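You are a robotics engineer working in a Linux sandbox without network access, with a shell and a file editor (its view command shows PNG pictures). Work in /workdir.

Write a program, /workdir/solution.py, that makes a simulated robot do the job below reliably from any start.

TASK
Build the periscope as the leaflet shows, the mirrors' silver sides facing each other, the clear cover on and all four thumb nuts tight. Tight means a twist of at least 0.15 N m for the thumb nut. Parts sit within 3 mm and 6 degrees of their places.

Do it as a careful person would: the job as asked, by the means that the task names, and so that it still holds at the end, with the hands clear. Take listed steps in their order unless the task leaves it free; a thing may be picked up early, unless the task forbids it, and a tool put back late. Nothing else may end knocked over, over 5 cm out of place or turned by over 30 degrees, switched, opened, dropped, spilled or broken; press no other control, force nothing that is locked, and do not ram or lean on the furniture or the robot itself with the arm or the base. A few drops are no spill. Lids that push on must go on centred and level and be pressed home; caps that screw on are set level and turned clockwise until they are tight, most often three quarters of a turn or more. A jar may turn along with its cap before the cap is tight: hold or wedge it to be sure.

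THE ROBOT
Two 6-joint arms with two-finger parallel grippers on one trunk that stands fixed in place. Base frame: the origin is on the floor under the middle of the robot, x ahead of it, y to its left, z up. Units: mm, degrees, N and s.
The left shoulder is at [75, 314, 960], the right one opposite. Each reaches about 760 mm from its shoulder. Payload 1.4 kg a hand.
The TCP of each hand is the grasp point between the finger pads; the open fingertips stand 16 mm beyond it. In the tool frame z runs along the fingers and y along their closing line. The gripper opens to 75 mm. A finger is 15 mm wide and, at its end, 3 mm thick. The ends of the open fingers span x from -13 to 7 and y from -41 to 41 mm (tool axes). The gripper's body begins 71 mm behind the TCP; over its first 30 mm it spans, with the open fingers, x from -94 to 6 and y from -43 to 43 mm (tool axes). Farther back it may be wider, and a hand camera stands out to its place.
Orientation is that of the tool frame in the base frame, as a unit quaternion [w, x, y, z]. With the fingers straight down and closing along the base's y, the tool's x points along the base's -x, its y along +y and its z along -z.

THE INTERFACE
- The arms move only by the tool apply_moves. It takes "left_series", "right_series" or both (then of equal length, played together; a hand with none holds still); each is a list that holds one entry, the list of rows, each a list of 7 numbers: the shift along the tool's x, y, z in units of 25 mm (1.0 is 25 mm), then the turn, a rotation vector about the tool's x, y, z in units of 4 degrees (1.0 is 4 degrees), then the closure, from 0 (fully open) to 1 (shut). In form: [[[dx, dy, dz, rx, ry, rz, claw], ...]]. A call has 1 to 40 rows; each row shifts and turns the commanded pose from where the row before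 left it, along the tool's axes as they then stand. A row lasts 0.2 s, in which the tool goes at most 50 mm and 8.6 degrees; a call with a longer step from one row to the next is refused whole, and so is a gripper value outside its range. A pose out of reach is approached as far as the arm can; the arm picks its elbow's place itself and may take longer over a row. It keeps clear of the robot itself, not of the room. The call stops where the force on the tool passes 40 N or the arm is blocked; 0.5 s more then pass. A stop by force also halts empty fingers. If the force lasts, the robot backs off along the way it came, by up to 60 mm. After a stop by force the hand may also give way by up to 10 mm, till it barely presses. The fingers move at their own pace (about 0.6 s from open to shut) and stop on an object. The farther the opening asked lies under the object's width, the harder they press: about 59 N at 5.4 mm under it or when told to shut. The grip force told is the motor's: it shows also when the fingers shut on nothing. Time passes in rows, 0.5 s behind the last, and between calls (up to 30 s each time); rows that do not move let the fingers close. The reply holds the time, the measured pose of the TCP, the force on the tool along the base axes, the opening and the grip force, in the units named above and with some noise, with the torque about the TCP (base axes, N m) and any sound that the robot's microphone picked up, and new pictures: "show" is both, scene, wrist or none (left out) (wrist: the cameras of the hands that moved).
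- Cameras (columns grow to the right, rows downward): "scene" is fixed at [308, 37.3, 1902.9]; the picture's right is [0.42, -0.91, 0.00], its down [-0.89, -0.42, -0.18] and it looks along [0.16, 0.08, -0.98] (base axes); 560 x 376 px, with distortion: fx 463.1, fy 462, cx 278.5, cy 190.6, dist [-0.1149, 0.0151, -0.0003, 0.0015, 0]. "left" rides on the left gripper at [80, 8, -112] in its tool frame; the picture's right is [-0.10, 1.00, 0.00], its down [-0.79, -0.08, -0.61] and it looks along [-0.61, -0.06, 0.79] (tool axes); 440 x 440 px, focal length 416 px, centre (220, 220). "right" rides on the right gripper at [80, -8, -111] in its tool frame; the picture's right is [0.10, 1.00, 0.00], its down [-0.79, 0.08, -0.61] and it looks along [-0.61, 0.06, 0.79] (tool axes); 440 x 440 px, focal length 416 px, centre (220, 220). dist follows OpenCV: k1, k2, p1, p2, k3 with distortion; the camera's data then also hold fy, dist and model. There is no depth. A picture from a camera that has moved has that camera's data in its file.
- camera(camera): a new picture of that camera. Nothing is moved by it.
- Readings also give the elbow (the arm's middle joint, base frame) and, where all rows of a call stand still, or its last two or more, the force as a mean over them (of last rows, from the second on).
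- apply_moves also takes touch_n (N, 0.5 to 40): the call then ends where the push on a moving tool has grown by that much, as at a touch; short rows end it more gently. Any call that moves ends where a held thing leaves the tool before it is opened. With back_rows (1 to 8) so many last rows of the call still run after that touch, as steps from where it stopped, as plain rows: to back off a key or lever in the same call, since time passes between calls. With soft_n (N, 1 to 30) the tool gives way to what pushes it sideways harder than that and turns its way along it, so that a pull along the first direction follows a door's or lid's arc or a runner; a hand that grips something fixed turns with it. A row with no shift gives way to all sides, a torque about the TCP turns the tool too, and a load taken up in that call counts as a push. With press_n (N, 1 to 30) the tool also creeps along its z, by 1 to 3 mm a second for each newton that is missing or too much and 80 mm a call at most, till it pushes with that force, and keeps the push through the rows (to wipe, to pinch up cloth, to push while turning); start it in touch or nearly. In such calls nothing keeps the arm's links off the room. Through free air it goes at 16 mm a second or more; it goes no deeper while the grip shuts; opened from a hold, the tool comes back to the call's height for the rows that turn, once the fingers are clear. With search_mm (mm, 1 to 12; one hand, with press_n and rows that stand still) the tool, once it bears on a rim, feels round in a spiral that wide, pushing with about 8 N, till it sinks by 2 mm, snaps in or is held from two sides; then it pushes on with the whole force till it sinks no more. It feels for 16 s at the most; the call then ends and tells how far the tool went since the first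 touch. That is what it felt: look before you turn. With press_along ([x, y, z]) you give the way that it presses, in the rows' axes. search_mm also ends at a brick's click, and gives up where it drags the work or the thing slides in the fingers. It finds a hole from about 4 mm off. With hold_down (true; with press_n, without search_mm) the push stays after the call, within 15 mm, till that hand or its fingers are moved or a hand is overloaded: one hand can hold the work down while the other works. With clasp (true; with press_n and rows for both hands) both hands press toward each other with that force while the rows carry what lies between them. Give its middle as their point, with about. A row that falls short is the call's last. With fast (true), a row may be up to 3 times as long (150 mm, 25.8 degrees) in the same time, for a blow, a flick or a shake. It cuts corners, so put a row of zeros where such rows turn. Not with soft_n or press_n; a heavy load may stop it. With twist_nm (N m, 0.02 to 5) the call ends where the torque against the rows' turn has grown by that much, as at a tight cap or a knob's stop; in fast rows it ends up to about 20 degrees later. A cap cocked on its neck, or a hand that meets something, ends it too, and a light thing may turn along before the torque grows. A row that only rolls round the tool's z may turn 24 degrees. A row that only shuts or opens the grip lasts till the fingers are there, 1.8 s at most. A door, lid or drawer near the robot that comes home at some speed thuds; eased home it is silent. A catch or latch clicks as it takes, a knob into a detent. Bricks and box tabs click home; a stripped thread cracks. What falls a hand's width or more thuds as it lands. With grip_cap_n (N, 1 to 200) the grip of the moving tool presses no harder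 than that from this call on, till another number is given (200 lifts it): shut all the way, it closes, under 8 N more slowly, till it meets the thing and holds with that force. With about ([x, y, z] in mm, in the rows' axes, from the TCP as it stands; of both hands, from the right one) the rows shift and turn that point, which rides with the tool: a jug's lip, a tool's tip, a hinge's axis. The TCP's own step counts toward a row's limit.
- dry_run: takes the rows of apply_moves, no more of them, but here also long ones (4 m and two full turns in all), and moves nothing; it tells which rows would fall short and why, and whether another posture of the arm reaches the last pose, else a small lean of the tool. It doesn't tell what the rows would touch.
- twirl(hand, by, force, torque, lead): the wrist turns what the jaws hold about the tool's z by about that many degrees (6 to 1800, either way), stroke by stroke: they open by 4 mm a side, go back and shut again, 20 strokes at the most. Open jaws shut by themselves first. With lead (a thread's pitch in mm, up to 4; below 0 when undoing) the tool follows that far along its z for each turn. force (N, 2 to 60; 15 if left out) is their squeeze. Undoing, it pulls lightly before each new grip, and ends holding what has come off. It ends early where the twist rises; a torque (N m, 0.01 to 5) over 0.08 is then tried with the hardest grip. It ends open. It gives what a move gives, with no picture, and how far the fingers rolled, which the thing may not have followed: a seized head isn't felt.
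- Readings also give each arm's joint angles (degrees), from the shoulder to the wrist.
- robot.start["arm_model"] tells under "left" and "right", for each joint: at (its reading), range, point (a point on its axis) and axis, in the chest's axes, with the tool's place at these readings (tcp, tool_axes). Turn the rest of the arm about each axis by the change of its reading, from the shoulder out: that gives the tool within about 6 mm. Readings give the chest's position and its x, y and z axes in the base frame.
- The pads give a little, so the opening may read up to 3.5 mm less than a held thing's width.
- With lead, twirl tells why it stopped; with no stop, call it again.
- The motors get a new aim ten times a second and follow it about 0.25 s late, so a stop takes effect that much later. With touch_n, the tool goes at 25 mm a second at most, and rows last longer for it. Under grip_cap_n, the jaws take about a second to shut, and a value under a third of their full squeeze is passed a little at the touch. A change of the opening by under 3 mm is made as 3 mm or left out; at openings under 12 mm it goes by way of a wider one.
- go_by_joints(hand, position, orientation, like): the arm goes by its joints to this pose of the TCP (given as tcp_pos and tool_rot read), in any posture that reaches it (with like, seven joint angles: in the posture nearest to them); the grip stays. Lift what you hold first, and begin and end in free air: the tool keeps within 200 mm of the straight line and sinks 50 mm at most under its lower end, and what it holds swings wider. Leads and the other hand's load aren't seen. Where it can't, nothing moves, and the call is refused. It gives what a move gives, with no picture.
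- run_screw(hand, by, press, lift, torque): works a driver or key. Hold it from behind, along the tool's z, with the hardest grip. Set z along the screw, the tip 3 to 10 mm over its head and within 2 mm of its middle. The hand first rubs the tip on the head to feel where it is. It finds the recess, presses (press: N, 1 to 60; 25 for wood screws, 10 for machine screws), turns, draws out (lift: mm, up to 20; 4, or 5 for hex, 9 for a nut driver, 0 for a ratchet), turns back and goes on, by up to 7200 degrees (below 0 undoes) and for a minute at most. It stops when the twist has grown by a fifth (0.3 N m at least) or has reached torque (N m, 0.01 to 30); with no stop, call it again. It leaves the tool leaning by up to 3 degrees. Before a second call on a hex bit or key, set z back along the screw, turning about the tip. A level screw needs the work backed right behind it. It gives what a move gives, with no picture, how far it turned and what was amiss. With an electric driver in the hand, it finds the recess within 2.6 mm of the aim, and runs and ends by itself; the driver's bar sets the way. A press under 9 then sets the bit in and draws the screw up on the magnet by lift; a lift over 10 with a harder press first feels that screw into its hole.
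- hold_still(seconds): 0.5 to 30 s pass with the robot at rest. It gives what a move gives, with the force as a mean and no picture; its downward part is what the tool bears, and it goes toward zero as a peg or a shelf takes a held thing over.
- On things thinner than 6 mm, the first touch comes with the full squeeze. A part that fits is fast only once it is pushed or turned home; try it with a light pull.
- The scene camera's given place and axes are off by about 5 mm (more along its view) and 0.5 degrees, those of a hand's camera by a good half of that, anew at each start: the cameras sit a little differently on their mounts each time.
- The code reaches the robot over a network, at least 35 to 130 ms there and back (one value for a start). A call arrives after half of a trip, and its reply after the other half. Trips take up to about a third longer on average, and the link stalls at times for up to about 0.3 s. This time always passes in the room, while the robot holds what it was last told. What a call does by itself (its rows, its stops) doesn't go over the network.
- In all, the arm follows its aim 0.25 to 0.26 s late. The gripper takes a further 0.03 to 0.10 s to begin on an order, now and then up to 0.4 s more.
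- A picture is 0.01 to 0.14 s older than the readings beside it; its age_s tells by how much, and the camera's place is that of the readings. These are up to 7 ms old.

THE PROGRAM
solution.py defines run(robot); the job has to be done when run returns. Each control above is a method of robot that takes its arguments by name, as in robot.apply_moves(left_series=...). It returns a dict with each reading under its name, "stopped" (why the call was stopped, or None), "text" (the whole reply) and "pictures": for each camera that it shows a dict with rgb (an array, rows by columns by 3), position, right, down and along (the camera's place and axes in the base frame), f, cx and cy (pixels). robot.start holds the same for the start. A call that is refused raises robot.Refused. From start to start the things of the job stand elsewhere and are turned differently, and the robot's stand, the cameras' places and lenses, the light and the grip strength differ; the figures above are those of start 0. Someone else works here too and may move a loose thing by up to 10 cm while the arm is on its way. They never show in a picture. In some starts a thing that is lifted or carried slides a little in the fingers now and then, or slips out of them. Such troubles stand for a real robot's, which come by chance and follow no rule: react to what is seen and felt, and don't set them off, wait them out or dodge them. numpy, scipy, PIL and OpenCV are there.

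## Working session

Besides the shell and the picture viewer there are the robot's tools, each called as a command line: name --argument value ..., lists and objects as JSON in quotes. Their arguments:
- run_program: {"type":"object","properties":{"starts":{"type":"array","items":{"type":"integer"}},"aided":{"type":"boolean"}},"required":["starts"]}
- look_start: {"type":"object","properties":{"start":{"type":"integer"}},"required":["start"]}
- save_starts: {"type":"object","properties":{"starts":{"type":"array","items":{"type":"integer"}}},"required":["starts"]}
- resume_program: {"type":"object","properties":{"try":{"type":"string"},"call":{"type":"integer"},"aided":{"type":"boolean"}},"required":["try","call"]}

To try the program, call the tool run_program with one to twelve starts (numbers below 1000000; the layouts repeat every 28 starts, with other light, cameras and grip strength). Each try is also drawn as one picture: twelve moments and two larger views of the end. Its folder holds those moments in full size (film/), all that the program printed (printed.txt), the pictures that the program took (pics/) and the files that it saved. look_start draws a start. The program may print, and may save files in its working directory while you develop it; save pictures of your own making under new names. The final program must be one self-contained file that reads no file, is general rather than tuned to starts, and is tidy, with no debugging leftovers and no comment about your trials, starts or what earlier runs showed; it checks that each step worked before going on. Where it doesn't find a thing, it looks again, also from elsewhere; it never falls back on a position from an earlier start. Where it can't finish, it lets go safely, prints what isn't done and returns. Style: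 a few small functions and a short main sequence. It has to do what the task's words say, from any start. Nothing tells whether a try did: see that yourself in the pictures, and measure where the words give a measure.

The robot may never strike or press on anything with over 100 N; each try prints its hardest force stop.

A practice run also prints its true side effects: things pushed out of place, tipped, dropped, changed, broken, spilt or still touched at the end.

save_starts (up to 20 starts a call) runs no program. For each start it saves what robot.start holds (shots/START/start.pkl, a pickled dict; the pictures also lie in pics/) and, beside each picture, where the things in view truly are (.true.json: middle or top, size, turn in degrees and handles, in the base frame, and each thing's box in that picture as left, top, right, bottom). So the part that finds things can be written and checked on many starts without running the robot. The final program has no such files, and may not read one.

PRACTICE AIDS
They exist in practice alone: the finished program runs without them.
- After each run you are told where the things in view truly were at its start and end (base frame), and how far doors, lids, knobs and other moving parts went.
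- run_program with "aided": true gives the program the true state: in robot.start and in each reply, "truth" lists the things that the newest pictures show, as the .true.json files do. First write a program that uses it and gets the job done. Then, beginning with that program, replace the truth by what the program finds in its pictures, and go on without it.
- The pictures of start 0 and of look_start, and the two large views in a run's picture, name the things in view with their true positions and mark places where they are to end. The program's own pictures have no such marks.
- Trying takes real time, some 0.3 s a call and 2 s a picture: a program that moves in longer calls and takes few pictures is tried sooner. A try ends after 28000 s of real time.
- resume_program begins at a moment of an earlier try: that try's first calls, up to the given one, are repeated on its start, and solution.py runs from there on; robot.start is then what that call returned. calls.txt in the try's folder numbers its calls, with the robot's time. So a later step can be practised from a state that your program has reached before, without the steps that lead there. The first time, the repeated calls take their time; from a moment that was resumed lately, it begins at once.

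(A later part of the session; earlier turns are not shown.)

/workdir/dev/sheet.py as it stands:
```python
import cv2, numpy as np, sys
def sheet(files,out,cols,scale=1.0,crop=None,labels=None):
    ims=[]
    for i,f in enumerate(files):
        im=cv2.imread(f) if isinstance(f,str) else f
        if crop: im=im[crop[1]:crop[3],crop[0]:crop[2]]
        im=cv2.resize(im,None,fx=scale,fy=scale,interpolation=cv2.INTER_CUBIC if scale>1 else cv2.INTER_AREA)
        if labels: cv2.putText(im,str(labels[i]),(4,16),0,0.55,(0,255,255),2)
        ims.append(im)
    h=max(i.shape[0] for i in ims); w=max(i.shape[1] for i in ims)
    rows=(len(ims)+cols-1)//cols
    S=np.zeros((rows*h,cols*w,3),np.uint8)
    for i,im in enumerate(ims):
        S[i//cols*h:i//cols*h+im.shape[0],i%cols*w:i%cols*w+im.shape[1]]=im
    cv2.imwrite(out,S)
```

View /workdir/v/a.png

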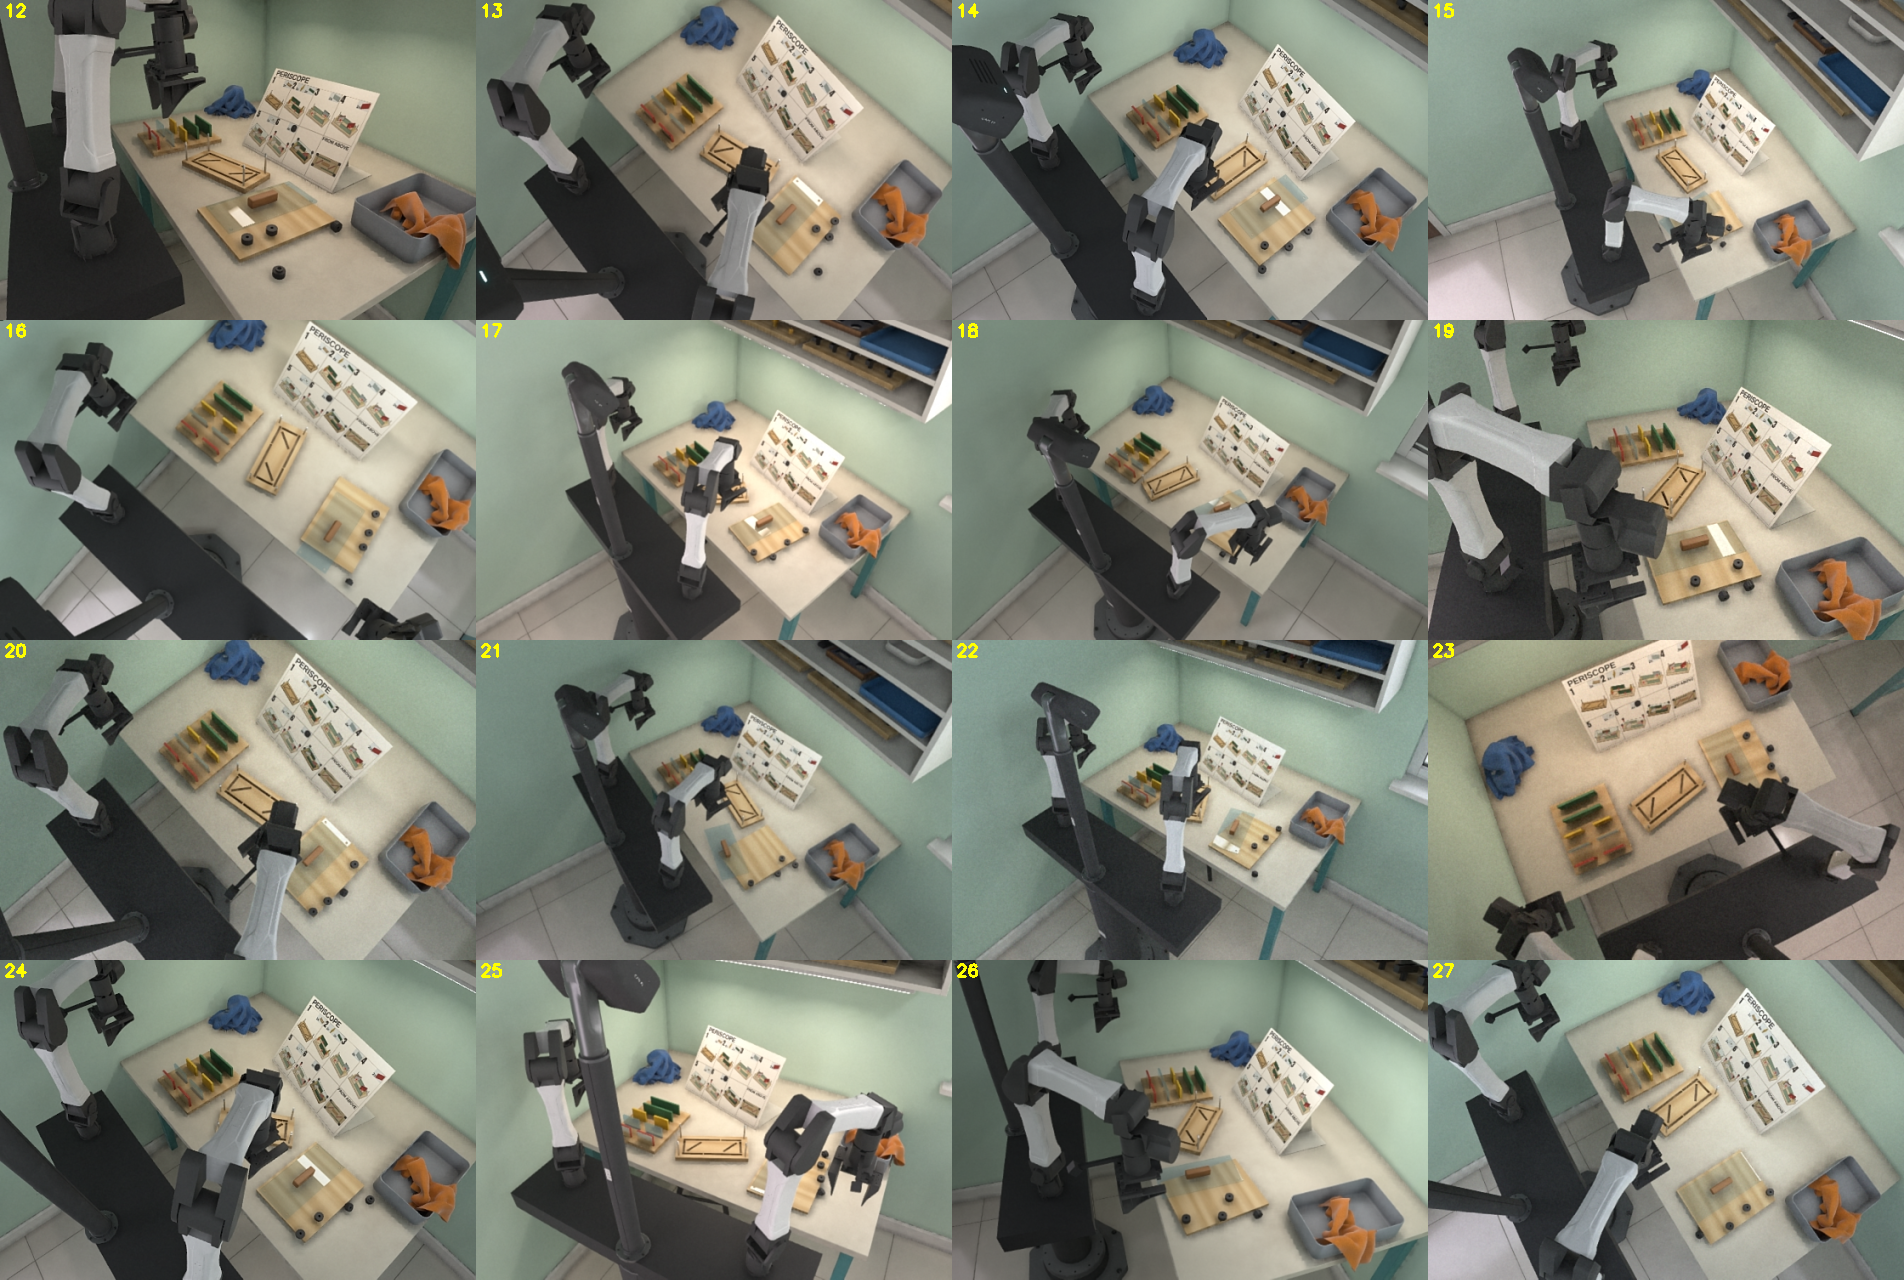

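```bash
cd /workdir; cat > solution.py <<'E'
import numpy as np, pickle, os, time
from scipy.spatial.transform import Rotation as Rot
def Rq(q): return Rot.from_quat([q[1],q[2],q[3],q[0]]).as_matrix()
def down(yaw,pitch=0):
    return Rot.from_euler('z',yaw,degrees=True).as_matrix()@np.diag([-1.,1,-1])@Rot.from_euler('y',pitch,degrees=True).as_matrix()
LOG=[]
class Arm:
    def __init__(s,robot,side):
        s.r=robot; s.side=side; s.read(robot.start); s.cp=s.p.copy(); s.cR=s.R.copy(); s.claw=0
    def read(s,r):
        s.last=r
        s.p=np.array(r[s.side+'_tcp_pos']); s.R=Rq(r[s.side+'_tool_rot'])
    def go(s,p,R,step=40,show='none',still=0,**kw):
        p=np.array(p,float)
        rv=Rot.from_matrix(s.cR.T@R).as_rotvec(degrees=True)
        n=int(max(1,np.ceil(np.linalg.norm(p-s.cp)/step),np.ceil(np.linalg.norm(rv)/8)))
        rows=[];Rk=s.cR
        for i in range(n):
            rows.append([*(Rk.T@(p-s.cp)/n/25),*(rv/n/4),s.claw])
            Rk=Rk@Rot.from_rotvec(rv/n,degrees=True).as_matrix()
        rows+=[[0]*6+[s.claw]]*still
        r=s.r.apply_moves(**{s.side+'_series':[[[float(v) for v in x] for x in rows]]},show=show,**kw)
        s.cp=p;s.cR=R;s.read(r)
        print(s.side,'t',r['time_s'],'cmd',p.round(1),'err',(s.p-p).round(1),Rot.from_matrix(s.R@R.T).as_rotvec(degrees=True).round(1),r['stopped'],r[s.side+'_force'],r[s.side+'_joint angles'])
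        LOG.append(r)
        return r
    def view(s,target,dist,yaw,pitch):
        R=down(yaw,pitch); sg=1 if s.side=='left' else -1
        c=np.array([80,8*sg,-112.]); a=np.array([-.61,-.06*sg,.79])
        return s.go(np.array(target)-R@(c+a*dist),R,show='wrist',still=1)
def run(robot):
    print(os.getcwd(),[m for m in dir(robot) if m[0]!='_'])
    L=Arm(robot,'left');R=Arm(robot,'right')
    r=L.go([400,350,980],down(0)); print(r['text'])
    for i in range(3): L.go([400,350,980],down(0))
    for i in range(8): L.go([400+i+1,350,980],down(0))
    for i in range(8): L.go([408,350+i+1,980],down(0))
    for i in range(8): L.go([408,358,980-i-1],down(0))
    L.view([549,388,760],380,0,0)
    L.view([549,388,760],330,0,20)
    L.view([558,157,760],380,0,0)
    L.view([558,157,760],330,0,25)
    L.view([500,140,760],250,-20,20)
    L.view([620,170,760],250,-20,10)
    L.view([830,130,860],330,0,-15)
    L.view([830,30,860],330,-15,-15)
    L.view([830,-50,860],330,-25,-15)
    L.go([350,400,980],down(0))
    R.view([550,-200,750],400,0,0)
    R.view([550,-200,750],330,0,25)
    R.view([510,-300,750],200,0,10)
    R.view([640,-270,750],200,0,0)
    R.view([735,-276,750],200,0,0)
    R.view([650,-156,755],220,0,0)
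    r=robot.camera(camera='right'); print(r.keys(), r['text'])
    pickle.dump(LOG,open('log.pkl','wb'))
E
```

```text
(no output)
```

run_program --starts '[0]' --aided true

```text
start 0: the program ran to its end; ended at 47 s after 45 calls; force stops 0; side effects: none; picture: runs/004_start0/film.png
truly, at the start (base frame, mm): grooved periscope board middle [558.0, 157.0, 782.0], turned -163.0 degrees; long wall middle [653.0, 388.0, 776.0], turned -90.0 degrees; long wall middle [601.0, 388.0, 776.0], turned -90.0 degrees; end wall middle [549.0, 440.0, 776.0], turned -90.0 degrees; end wall middle [549.0, 336.0, 776.0], turned -90.0 degrees; window pane middle [497.0, 440.0, 776.0], turned -90.0 degrees; window pane middle [497.0, 336.0, 776.0], turned -90.0 degrees; red-backed mirror middle [445.0, 440.0, 776.0], turned -90.0 degrees; red-backed mirror middle [445.0, 336.0, 776.0], turned -90.0 degrees; periscope cover middle [550.0, -156.0, 768.0], turned 0.0 degrees; thumb nut middle [575.0, -285.0, 761.0], turned -111.0 degrees; thumb nut middle [743.0, -276.0, 749.0], turned -9.0 degrees; thumb nut middle [496.0, -309.0, 751.0], turned 102.0 degrees; thumb nut middle [646.0, -262.0, 761.0], turned -90.0 degrees; wall rack middle [549.0, 388.0, 748.0], turned -90.0 degrees; cover board middle [550.0, -192.0, 746.0], turned -90.0 degrees
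truly, at the end (base frame, mm): grooved periscope board middle [558.0, 157.0, 782.0], turned -163.0 degrees; long wall middle [653.0, 388.0, 776.0], turned -90.0 degrees; long wall middle [601.0, 388.0, 776.0], turned -90.0 degrees; end wall middle [549.0, 440.0, 776.0], turned -90.0 degrees; end wall middle [549.0, 336.0, 776.0], turned -90.0 degrees; window pane middle [497.0, 440.0, 776.0], turned -90.0 degrees; window pane middle [497.0, 336.0, 776.0], turned -90.0 degrees; red-backed mirror middle [445.0, 440.0, 776.0], turned -90.0 degrees; red-backed mirror middle [445.0, 336.0, 776.0], turned -90.0 degrees; periscope cover middle [550.0, -156.0, 768.0], turned 0.0 degrees; thumb nut middle [575.0, -285.0, 761.0], turned -111.0 degrees; thumb nut middle [743.0, -276.0, 749.0], turned -9.0 degrees; thumb nut middle [646.0, -262.0, 761.0], turned -90.0 degrees; cover board middle [550.0, -192.0, 746.0], turned -90.0 degrees; wall rack middle [549.0, 388.0, 748.0], turned -90.0 degrees; periscope leaflet middle [872.0, -8.0, 873.0], turned -91.0 degrees
r [-0.8 -0.9  0.1] [-0.2  0.3  0. ] None [5.3, 0.1, 1.6] [-8.4, 28.3, 0.0, 70.9, 81.1, 89.9, -8.4]
left t 24.2 cmd [397.2 402.8 948.2] err [-1.7  0.8 -0.7] [-0.1  0.3  0.1] None [3.1, 0.9, 1.6] [-15.3, 27.8, 0.0, 77.4, 75.2, 90.0, -15.2]
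left t 25.2 cmd [485.9 399.8 941.2] err [-60.9   2.7   4.7] [ -0.  -13.7  -0.2] None [-4.9, -0.8, -1.2] [-13.5, 41.7, 0.0, 56.9, 87.5, 91.5, -13.6]
left t 27.4 cmd [406.2 171.8 948.2] err [-61.2   0.3 -15.8] [ -0.1 -13.2  -0.5] None [1.0, -0.4, 1.4] [23.8, 7.2, 0.0, 106.8, 53.8, 95.2, 22.8]
left t 28.8 cmd [510.9 168.8 946. ] err [-88.    1.7   3.8] [  0.4 -20.1   0.2] None [-5.4, 2.1, -1.6] [17.2, 41.9, 0.0, 55.3, 87.6, 88.8, 17.3]
left t 30.2 cmd [465.9 159.9 865.1] err [-56.8   0.   -5.8] [ -0.3 -19.6   0.4] None [2.0, -1.6, 0.0] [24.0, 38.7, 0.0, 80.8, 62.5, 96.2, 5.6]
left t 31.6 cmd [569.3 195.9 856.8] err [-59.9   2.1  29.7] [  0.1 -20.    0.1] None [-6.0, 2.1, -0.8] [15.4, 47.0, 0.0, 59.2, 64.5, 96.2, -4.3]
left t 33.3 cmd [674.3 141.8 972.2] err [-107.6    2.1   59. ] [ -0.2 -20.   -0.5] None [-3.3, 1.0, -1.6] [19.1, 43.9, 0.0, 35.5, 67.0, 100.5, 15.5]
left t 34.4 cmd [682.7  81.7 972.2] err [-114.1   38.1   59.1] [ -2.  -19.7   9.4] None [-3.3, 2.6, -0.6] [21.7, 53.3, 0.0, 17.5, 75.8, 100.5, 12.8]
left t 35.2 cmd [693.9  26.5 972.2] err [-123.2   90.    60.2] [ -4.  -20.1  19. ] None [-2.3, 0.4, 0.6] [22.0, 54.0, 0.0, 16.2, 75.8, 100.5, 12.6]
left t 38.0 cmd [350. 400. 980.] err [ -91.4 -102.4  -58.4] [ -2.2 -24.3  12.4] None [0.8, -1.0, 1.2] [-1.8, -29.9, 0.0, 140.7, 44.9, 89.8, 10.9]
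right t 40.0 cmd [ 386. -216.  954.] err [-0.6  0.3  1.9] [ 0.3 -0.3  0.3] None [-3.5, -0.1, -1.9] [12.8, 23.5, 0.0, 81.5, 74.6, 89.8, 12.5]
right t 40.9 cmd [ 502.9 -211.8  936. ] err [-83.4  -3.2  13.7] [ -0.1 -18.1  -0.1] None [-6.9, -2.0, -1.5] [11.4, 39.8, 0.0, 59.5, 87.6, 88.8, 11.4]
right t 42.7 cmd [ 476.6 -304.   802.6] err [-41.9  -3.1  10.5] [  0.1 -17.8  -0.1] None [0.1, -0.1, 1.6] [-1.1, 33.5, 0.0, 99.5, 39.3, 89.8, -0.8]
right t 44.3 cmd [ 598. -274.  796.] err [-44.9  -2.2  47.4] [  0.2 -18.1   0.1] None [-5.2, -0.5, 0.4] [2.8, 47.4, 0.0, 68.5, 46.0, 90.6, 2.5]
right t 45.3 cmd [ 693. -280.  796.] err [-87.9   1.6  63.8] [  0.1 -17.2  -0.2] None [-1.3, -0.1, -0.2] [2.3, 72.2, 0.0, 17.5, 73.0, 90.6, 2.4]
right t 47.0 cmd [ 595.8 -161.2  816.8] err [-86.7  -1.7  35.3] [  0.3 -18.3   0.1] None [-3.2, -1.1, -0.2] [17.2, 41.0, 0.0, 77.7, 43.7, 94.9, 16.3]
dict_keys(['stopped', 'text', 'taken', 'truth', 'pictures']) taken
```

```bash
cd /workdir; ls runs/004_start0 runs/004_start0/pics | head -60; head -52 runs/004_start0/printed.txt | cut -c1-220; head -5 runs/004_start0/calls.txt | cut -c1-300
```

```text
runs/004_start0:
calls.txt
film
film.png
log.pkl
pics
printed.txt
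solution.py

runs/004_start0/pics:
000_left.json
000_left.png
000_right.json
000_right.png
000_scene.json
000_scene.png
033_left.json
033_left.png
034_left.json
034_left.png
035_left.json
035_left.png
037_left.json
037_left.png
038_left.json
038_left.png
039_left.json
039_left.png
040_left.json
040_left.png
042_left.json
042_left.png
043_left.json
043_left.png
045_right.json
045_right.png
047_right.json
047_right.png
048_right.json
048_right.png
049_right.json
049_right.png
050_right.json
050_right.png
052_right.json
052_right.png
053_right.json
053_right.png
/workdir/runs/004_start0 ['Refused', 'start']
left t 1.8 cmd [400. 350. 980.] err [-2.4 -0.4 -1.2] [-0.1  0.  -0.5] None [-5.8, -0.3, -1.9] [-7.4, 25.4, 0.0, 73.6, 81.0, 89.9, -7.8]
time_s: 1.8
left_tcp_pos: [397.6, 349.6, 978.8]
left_tool_rot: [0.0, 0.004, 1.0, -0.001]
left_force: [-5.8, -0.3, -1.9]
left_wrist_torque: [-0.01, -0.03, -0.05]
left_opening: 75.0
left_grasp_force: 0.0
left_joint angles: [-7.4, 25.4, 0.0, 73.6, 81.0, 89.9, -7.8]
left_elbow: [192.0, 317.2, 1198.0]
right_tcp_pos: [288.7, -420.7, 978.4]
right_tool_rot: [0.001, 0.003, 1.0, -0.005]
right_force: [-1.0, 0.2, 0.0]
right_wrist_torque: [0.0, -0.02, -0.03]
right_opening: 75.0
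right_grasp_force: 0.0
right_joint angles: [-23.7, 5.4, 0.0, 99.3, 75.0, 90.4, -23.4]
right_elbow: [101.0, -317.8, 1223.1]
left joints allow a turn about the tool's z of: [110.0, -130.0]
chest position: [-0.1, 0.2, 960.2]
chest axes: [[1.0, 0.0, 0.0], [0.0, 1.0, 0.0], [0.0, 0.0, 1.0]]
left t 2.5 cmd [400. 350. 980.] err [-1.6 -1.  -0.7] [-0.1 -0.1 -0.5] None [-4.2, -1.0, -2.0] [-7.4, 25.5, 0.0, 73.4, 81.0, 89.9, -7.9]
left t 3.4 cmd [400. 350. 980.] err [-1.6 -1.  -0.7] [-0.1 -0.1 -0.5] None [-2.7, -0.4, -1.3] [-7.4, 25.5, 0.0, 73.4, 81.0, 89.9, -7.9]
left t 4.2 cmd [400. 350. 980.] err [-1.6 -1.  -0.7] [-0.1 -0.1 -0.5] None [-3.5, 0.0, -1.9] [-7.4, 25.5, 0.0, 73.4, 81.0, 89.9, -7.9]
left t 5.0 cmd [401. 350. 980.] err [-0.9 -0.6 -0.3] [-0.1 -0.1 -0.5] None [-1.8, 0.3, -1.1] [-7.3, 26.0, 0.0, 72.6, 81.3, 89.9, -7.8]
left t 5.8 cmd [402. 350. 980.] err [-0.8 -0.4  0.1] [-0.1 -0.2 -0.5] None [-3.3, -0.6, -1.4] [-7.3, 26.2, 0.0, 72.3, 81.4, 89.9, -7.8]
left t 6.5 cmd [403. 350. 980.] err [-0.3  0.2  0.3] [-0.1 -0.1 -0.3] None [-4.4, -1.4, -1.2] [-7.4, 26.6, 0.0, 71.6, 81.7, 89.9, -7.8]
left t 7.3 cmd [404. 350. 980.] err [-0.5 -0.6  0.2] [-0.1 -0.1 -0.3] None [-3.2, -0.1, -1.2] [-7.3, 26.9, 0.0, 71.2, 81.9, 89.9, -7.7]
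left t 8.1 cmd [405. 350. 980.] err [-0.1  0.1  0.5] [-0.1 -0.1 -0.3] None [-3.9, -0.8, -2.2] [-7.3, 27.2, 0.0, 70.6, 82.1, 89.9, -7.7]
left t 8.9 cmd [406. 350. 980.] err [-0.2 -0.3  0.6] [-0.1 -0.1 -0.3] None [-3.8, -0.9, -1.2] [-7.3, 27.5, 0.0, 70.2, 82.2, 89.9, -7.7]
left t 9.7 cmd [407. 350. 980.] err [-1.1 -0.1  0.2] [-0.1  0.  -0.5] None [-2.6, -0.1, -1.4] [-7.3, 27.5, 0.0, 70.2, 82.2, 89.9, -7.7]
left t 10.4 cmd [408. 350. 980.] err [-0.3 -0.3 -0.1] [-0.1 -0.1 -0.5] None [-3.4, -0.4, -1.1] [-7.3, 28.0, 0.0, 69.5, 82.4, 89.9, -7.7]
left t 11.2 cmd [408. 351. 980.] err [-0.5 -0.3  0.4] [-0.1 -0.1 -0.3] None [-3.8, -0.6, -1.0] [-7.4, 28.0, 0.0, 69.4, 82.5, 89.9, -7.7]
left t 12.0 cmd [408. 352. 980.] err [-0.2 -0.5  0.5] [-0.1 -0.1 -0.2] None [-0.1, -0.1, 1.3] [-7.5, 28.0, 0.0, 69.5, 82.5, 89.9, -7.7]
left t 12.8 cmd [408. 353. 980.] err [ 0.3 -0.6  0.9] [-0.1 -0.1 -0.1] None [-3.0, -1.1, -1.0] [-7.7, 28.2, 0.0, 69.0, 82.7, 89.9, -7.7]
left t 13.6 cmd [408. 354. 980.] err [ 0.3 -1.6  0.9] [-0.1 -0.1 -0.1] None [-3.5, -0.8, -2.2] [-7.7, 28.2, 0.0, 69.0, 82.7, 89.9, -7.7]
left t 14.4 cmd [408. 355. 980.] err [-0.4 -0.9  0.8] [-0.1  0.   0. ] None [-3.9, -1.1, -2.2] [-7.9, 28.2, 0.0, 69.0, 82.8, 89.9, -7.9]
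left t 15.2 cmd [408. 356. 980.] err [ 0.1 -1.4  0.3] [-0.1  0.   0.1] None [-3.4, 0.5, -1.7] [-8.0, 28.4, 0.0, 68.9, 82.7, 89.9, -7.9]
left t 15.9 cmd [408. 357. 980.] err [ 0.6 -1.1  0.7] [-0.1 -0.1  0.1] None [-3.2, -1.8, -1.7] [-8.2, 28.5, 0.0, 68.7, 82.8, 89.9, -8.1]
left t 16.7 cmd [408. 358. 980.] err [ 0.3 -1.   0.7] [-0.1 -0.1  0.1] None [-3.1, -0.6, -0.6] [-8.3, 28.4, 0.0, 68.7, 82.8, 89.9, -8.3]
left t 17.5 cmd [408. 358. 979.] err [-0.4 -0.9  0.1] [-0.1  0.2  0.1] None [1.1, 0.6, 0.8] [-8.3, 28.4, 0.0, 69.2, 82.6, 89.9, -8.3]
left t 18.3 cmd [408. 358. 978.] err [-1.5 -1.1 -0.2] [-0.2  0.3  0.1] None [1.8, 0.6, 1.8] [-8.4, 28.4, 0.0, 69.6, 82.5, 89.9, -8.3]
left t 19.0 cmd [408. 358. 977.] err [-1.2 -1.3 -0.4] [-0.2  0.3  0.1] None [3.6, -0.1, 1.7] [-8.3, 28.4, 0.0, 69.8, 82.2, 89.9, -8.3]
left t 19.8 cmd [408. 358. 976.] err [-1.4 -0.8 -0.8] [-0.2  0.3  0.1] None [3.3, 0.4, 0.9] [-8.4, 28.4, 0.0, 70.2, 81.9, 89.9, -8.3]
left t 20.6 cmd [408. 358. 975.] err [-1.4 -0.6 -0.8] [-0.2  0.3  0. ] None [2.1, 0.2, 0.9] [-8.4, 28.3, 0.0, 70.4, 81.6, 89.9, -8.4]
left t 21.4 cmd [408. 358. 974.] err [-1.  -0.4  0. ] [-0.2  0.3  0. ] None [2.5, -0.1, 1.9] [-8.4, 28.4, 0.0, 70.4, 81.5, 89.9, -8.4]
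left t 22.1 cmd [408. 358. 973.] err [-0.6 -0.8  0.4] [-0.2  0.3  0. ] None [2.2, 0.1, 0.7] [-8.4, 28.4, 0.0, 70.6, 81.3, 89.9, -8.4]
left t 23.0 cmd [408. 358. 972.] err [-0.8 -0.9  0.1] [-0.2  0.3  0. ] None [5.3, 0.1, 1.6] [-8.4, 28.3, 0.0, 70.9, 81.1, 89.9, -8.4]
left t 24.2 cmd [397.2 402.8 948.2] err [-1.7  0.8 -0.7] [-0.1  0.3  0.1] None [3.1, 0.9, 1.6] [-15.3, 27.8, 0.0, 77.4, 75.2, 90.0, -15.2]
left t 25.2 cmd [485.9 399.8 941.2] err [-60.9   2.7   4.7] [ -0.  -13.7  -0.2] None [-4.9, -0.8, -1.2] [-13.5, 41.7, 0.0, 56.9, 87.5, 91.5, -13.6]
left t 27.4 cmd [406.2 171.8 948.2] err [-61.2   0.3 -15.8] [ -0.1 -13.2  -0.5] None [1.0, -0.4, 1.4] [23.8, 7.2, 0.0, 106.8, 53.8, 95.2, 22.8]
1 1.8 s apply_moves
2 2.5 s apply_moves
3 3.4 s apply_moves
4 4.2 s apply_moves
5 5.0 s apply_moves
```

```bash
cd /workdir; python3 -c "
import sys,glob; sys.path.insert(0,'dev')
from sheet import *
f=sorted(glob.glob('runs/004_start0/pics/0[3-9]*.png'))
sheet([cv2.imread(x)[::-1,::-1].copy() for x in f],'v/a.png',4,1.0,labels=[x[-13:] for x in f])
"
```

```text
(no output)
```

View /workdir/v/a.png

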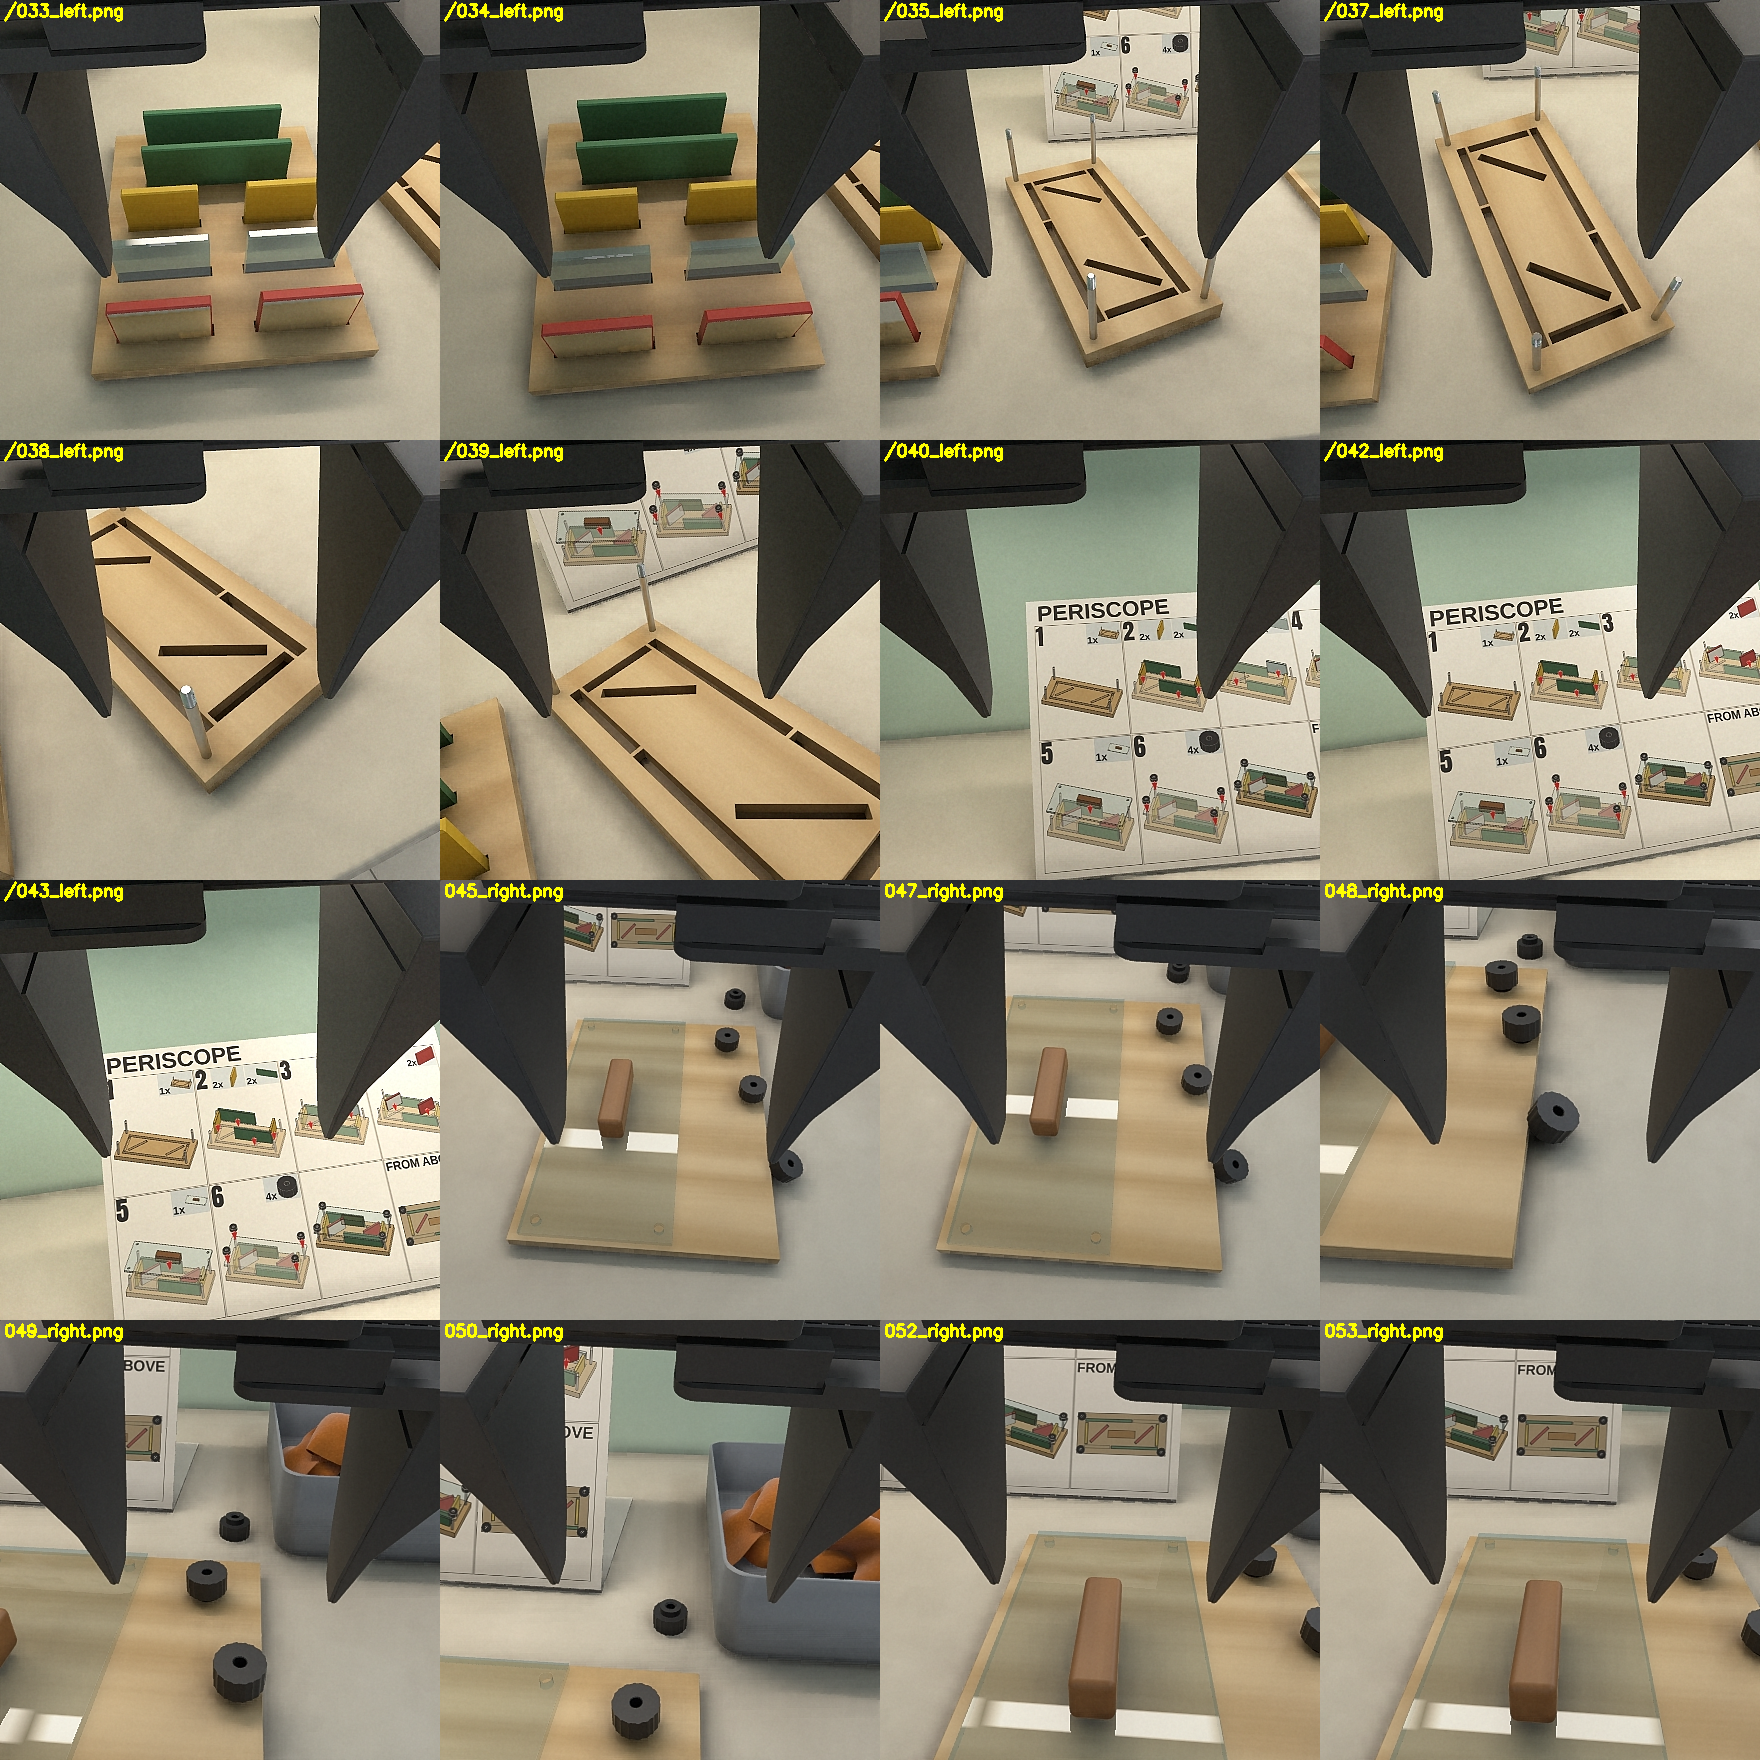

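```bash
cd /workdir; python3 -c "
import sys,glob; sys.path.insert(0,'dev')
from sheet import *
g=lambda n:cv2.imread('runs/004_start0/pics/'+n+'.png')[::-1,::-1].copy()
z=lambda im,b,s:cv2.resize(im[b[1]:b[3],b[0]:b[2]],None,fx=s,fy=s,interpolation=cv2.INTER_CUBIC)
sheet([z(g('043_left'),(110,160,440,440),2.8),z(g('039_left'),(100,20,330,160),4),z(g('052_right'),(110,30,310,170),4.5),cv2.convertScaleAbs(z(g('050_right'),(140,260,290,440),4),alpha=1.8)],'v/a.png',2)
"
```

```text
(no output)
```

View /workdir/v/a.png

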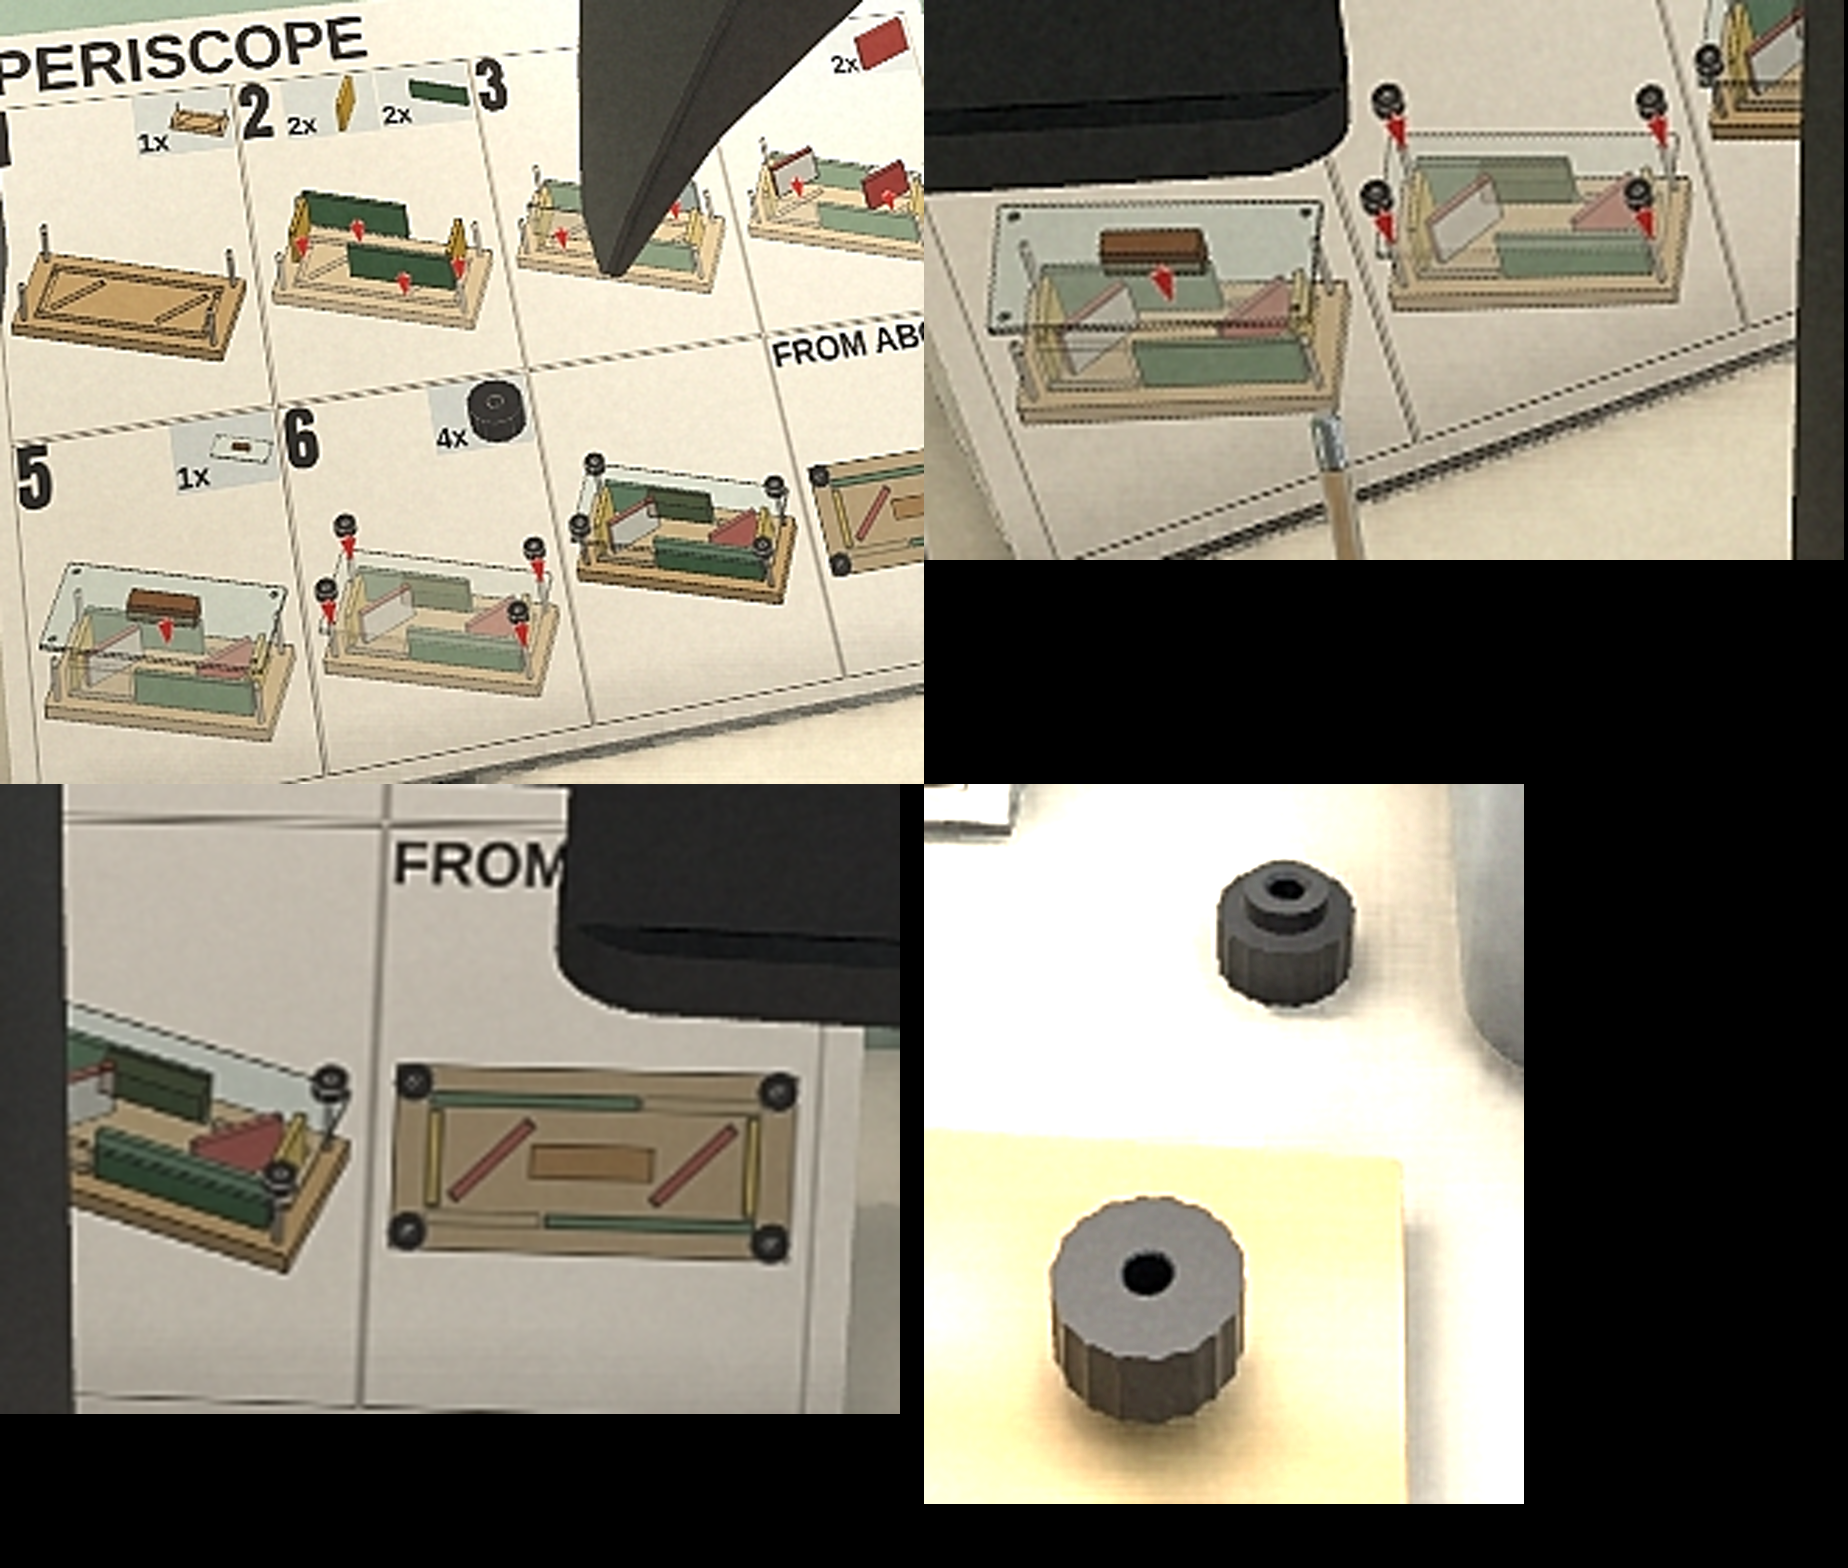

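```bash
cd /workdir
cat > dev/m1.py <<'E'
import cv2,json,numpy as np,sys
sys.path.insert(0,'dev')
from scipy.spatial.transform import Rotation as Rot
def load(f):
    c=json.load(open(f+'.json')); return cv2.imread(f+'.png'),c
im,c=load('runs/004_start0/pics/037_left')
big=cv2.resize(im[::-1,::-1][50:410,90:390],None,fx=3.5,fy=3.5,interpolation=cv2.INTER_CUBIC)
# corners in rotated picture
uv=np.array([[116.5,143.5],[224.5,113],[352.5,322.5],[208.5,382]])
uv=439-uv
P=np.array([[131,60],[131,-60],[-131,-60],[-131,60.]])
S=5
H=cv2.getPerspectiveTransform(np.float32(uv),np.float32(P*[S,-S]+[750,400]))
o=cv2.warpPerspective(im,H,(1500,800),flags=cv2.INTER_CUBIC)
for x in range(-140,141,10):
    cv2.line(o,(750+x*S,0),(750+x*S,800),(255,0,0) if x%50==0 else (160,160,160),1)
for y in range(-70,71,10):
    cv2.line(o,(0,400+y*S),(1500,400+y*S),(255,0,0) if y%50==0 else (160,160,160),1)
cv2.imwrite('v/a.png',o)
E
python3 dev/m1.py
```

```text
(no output)
```

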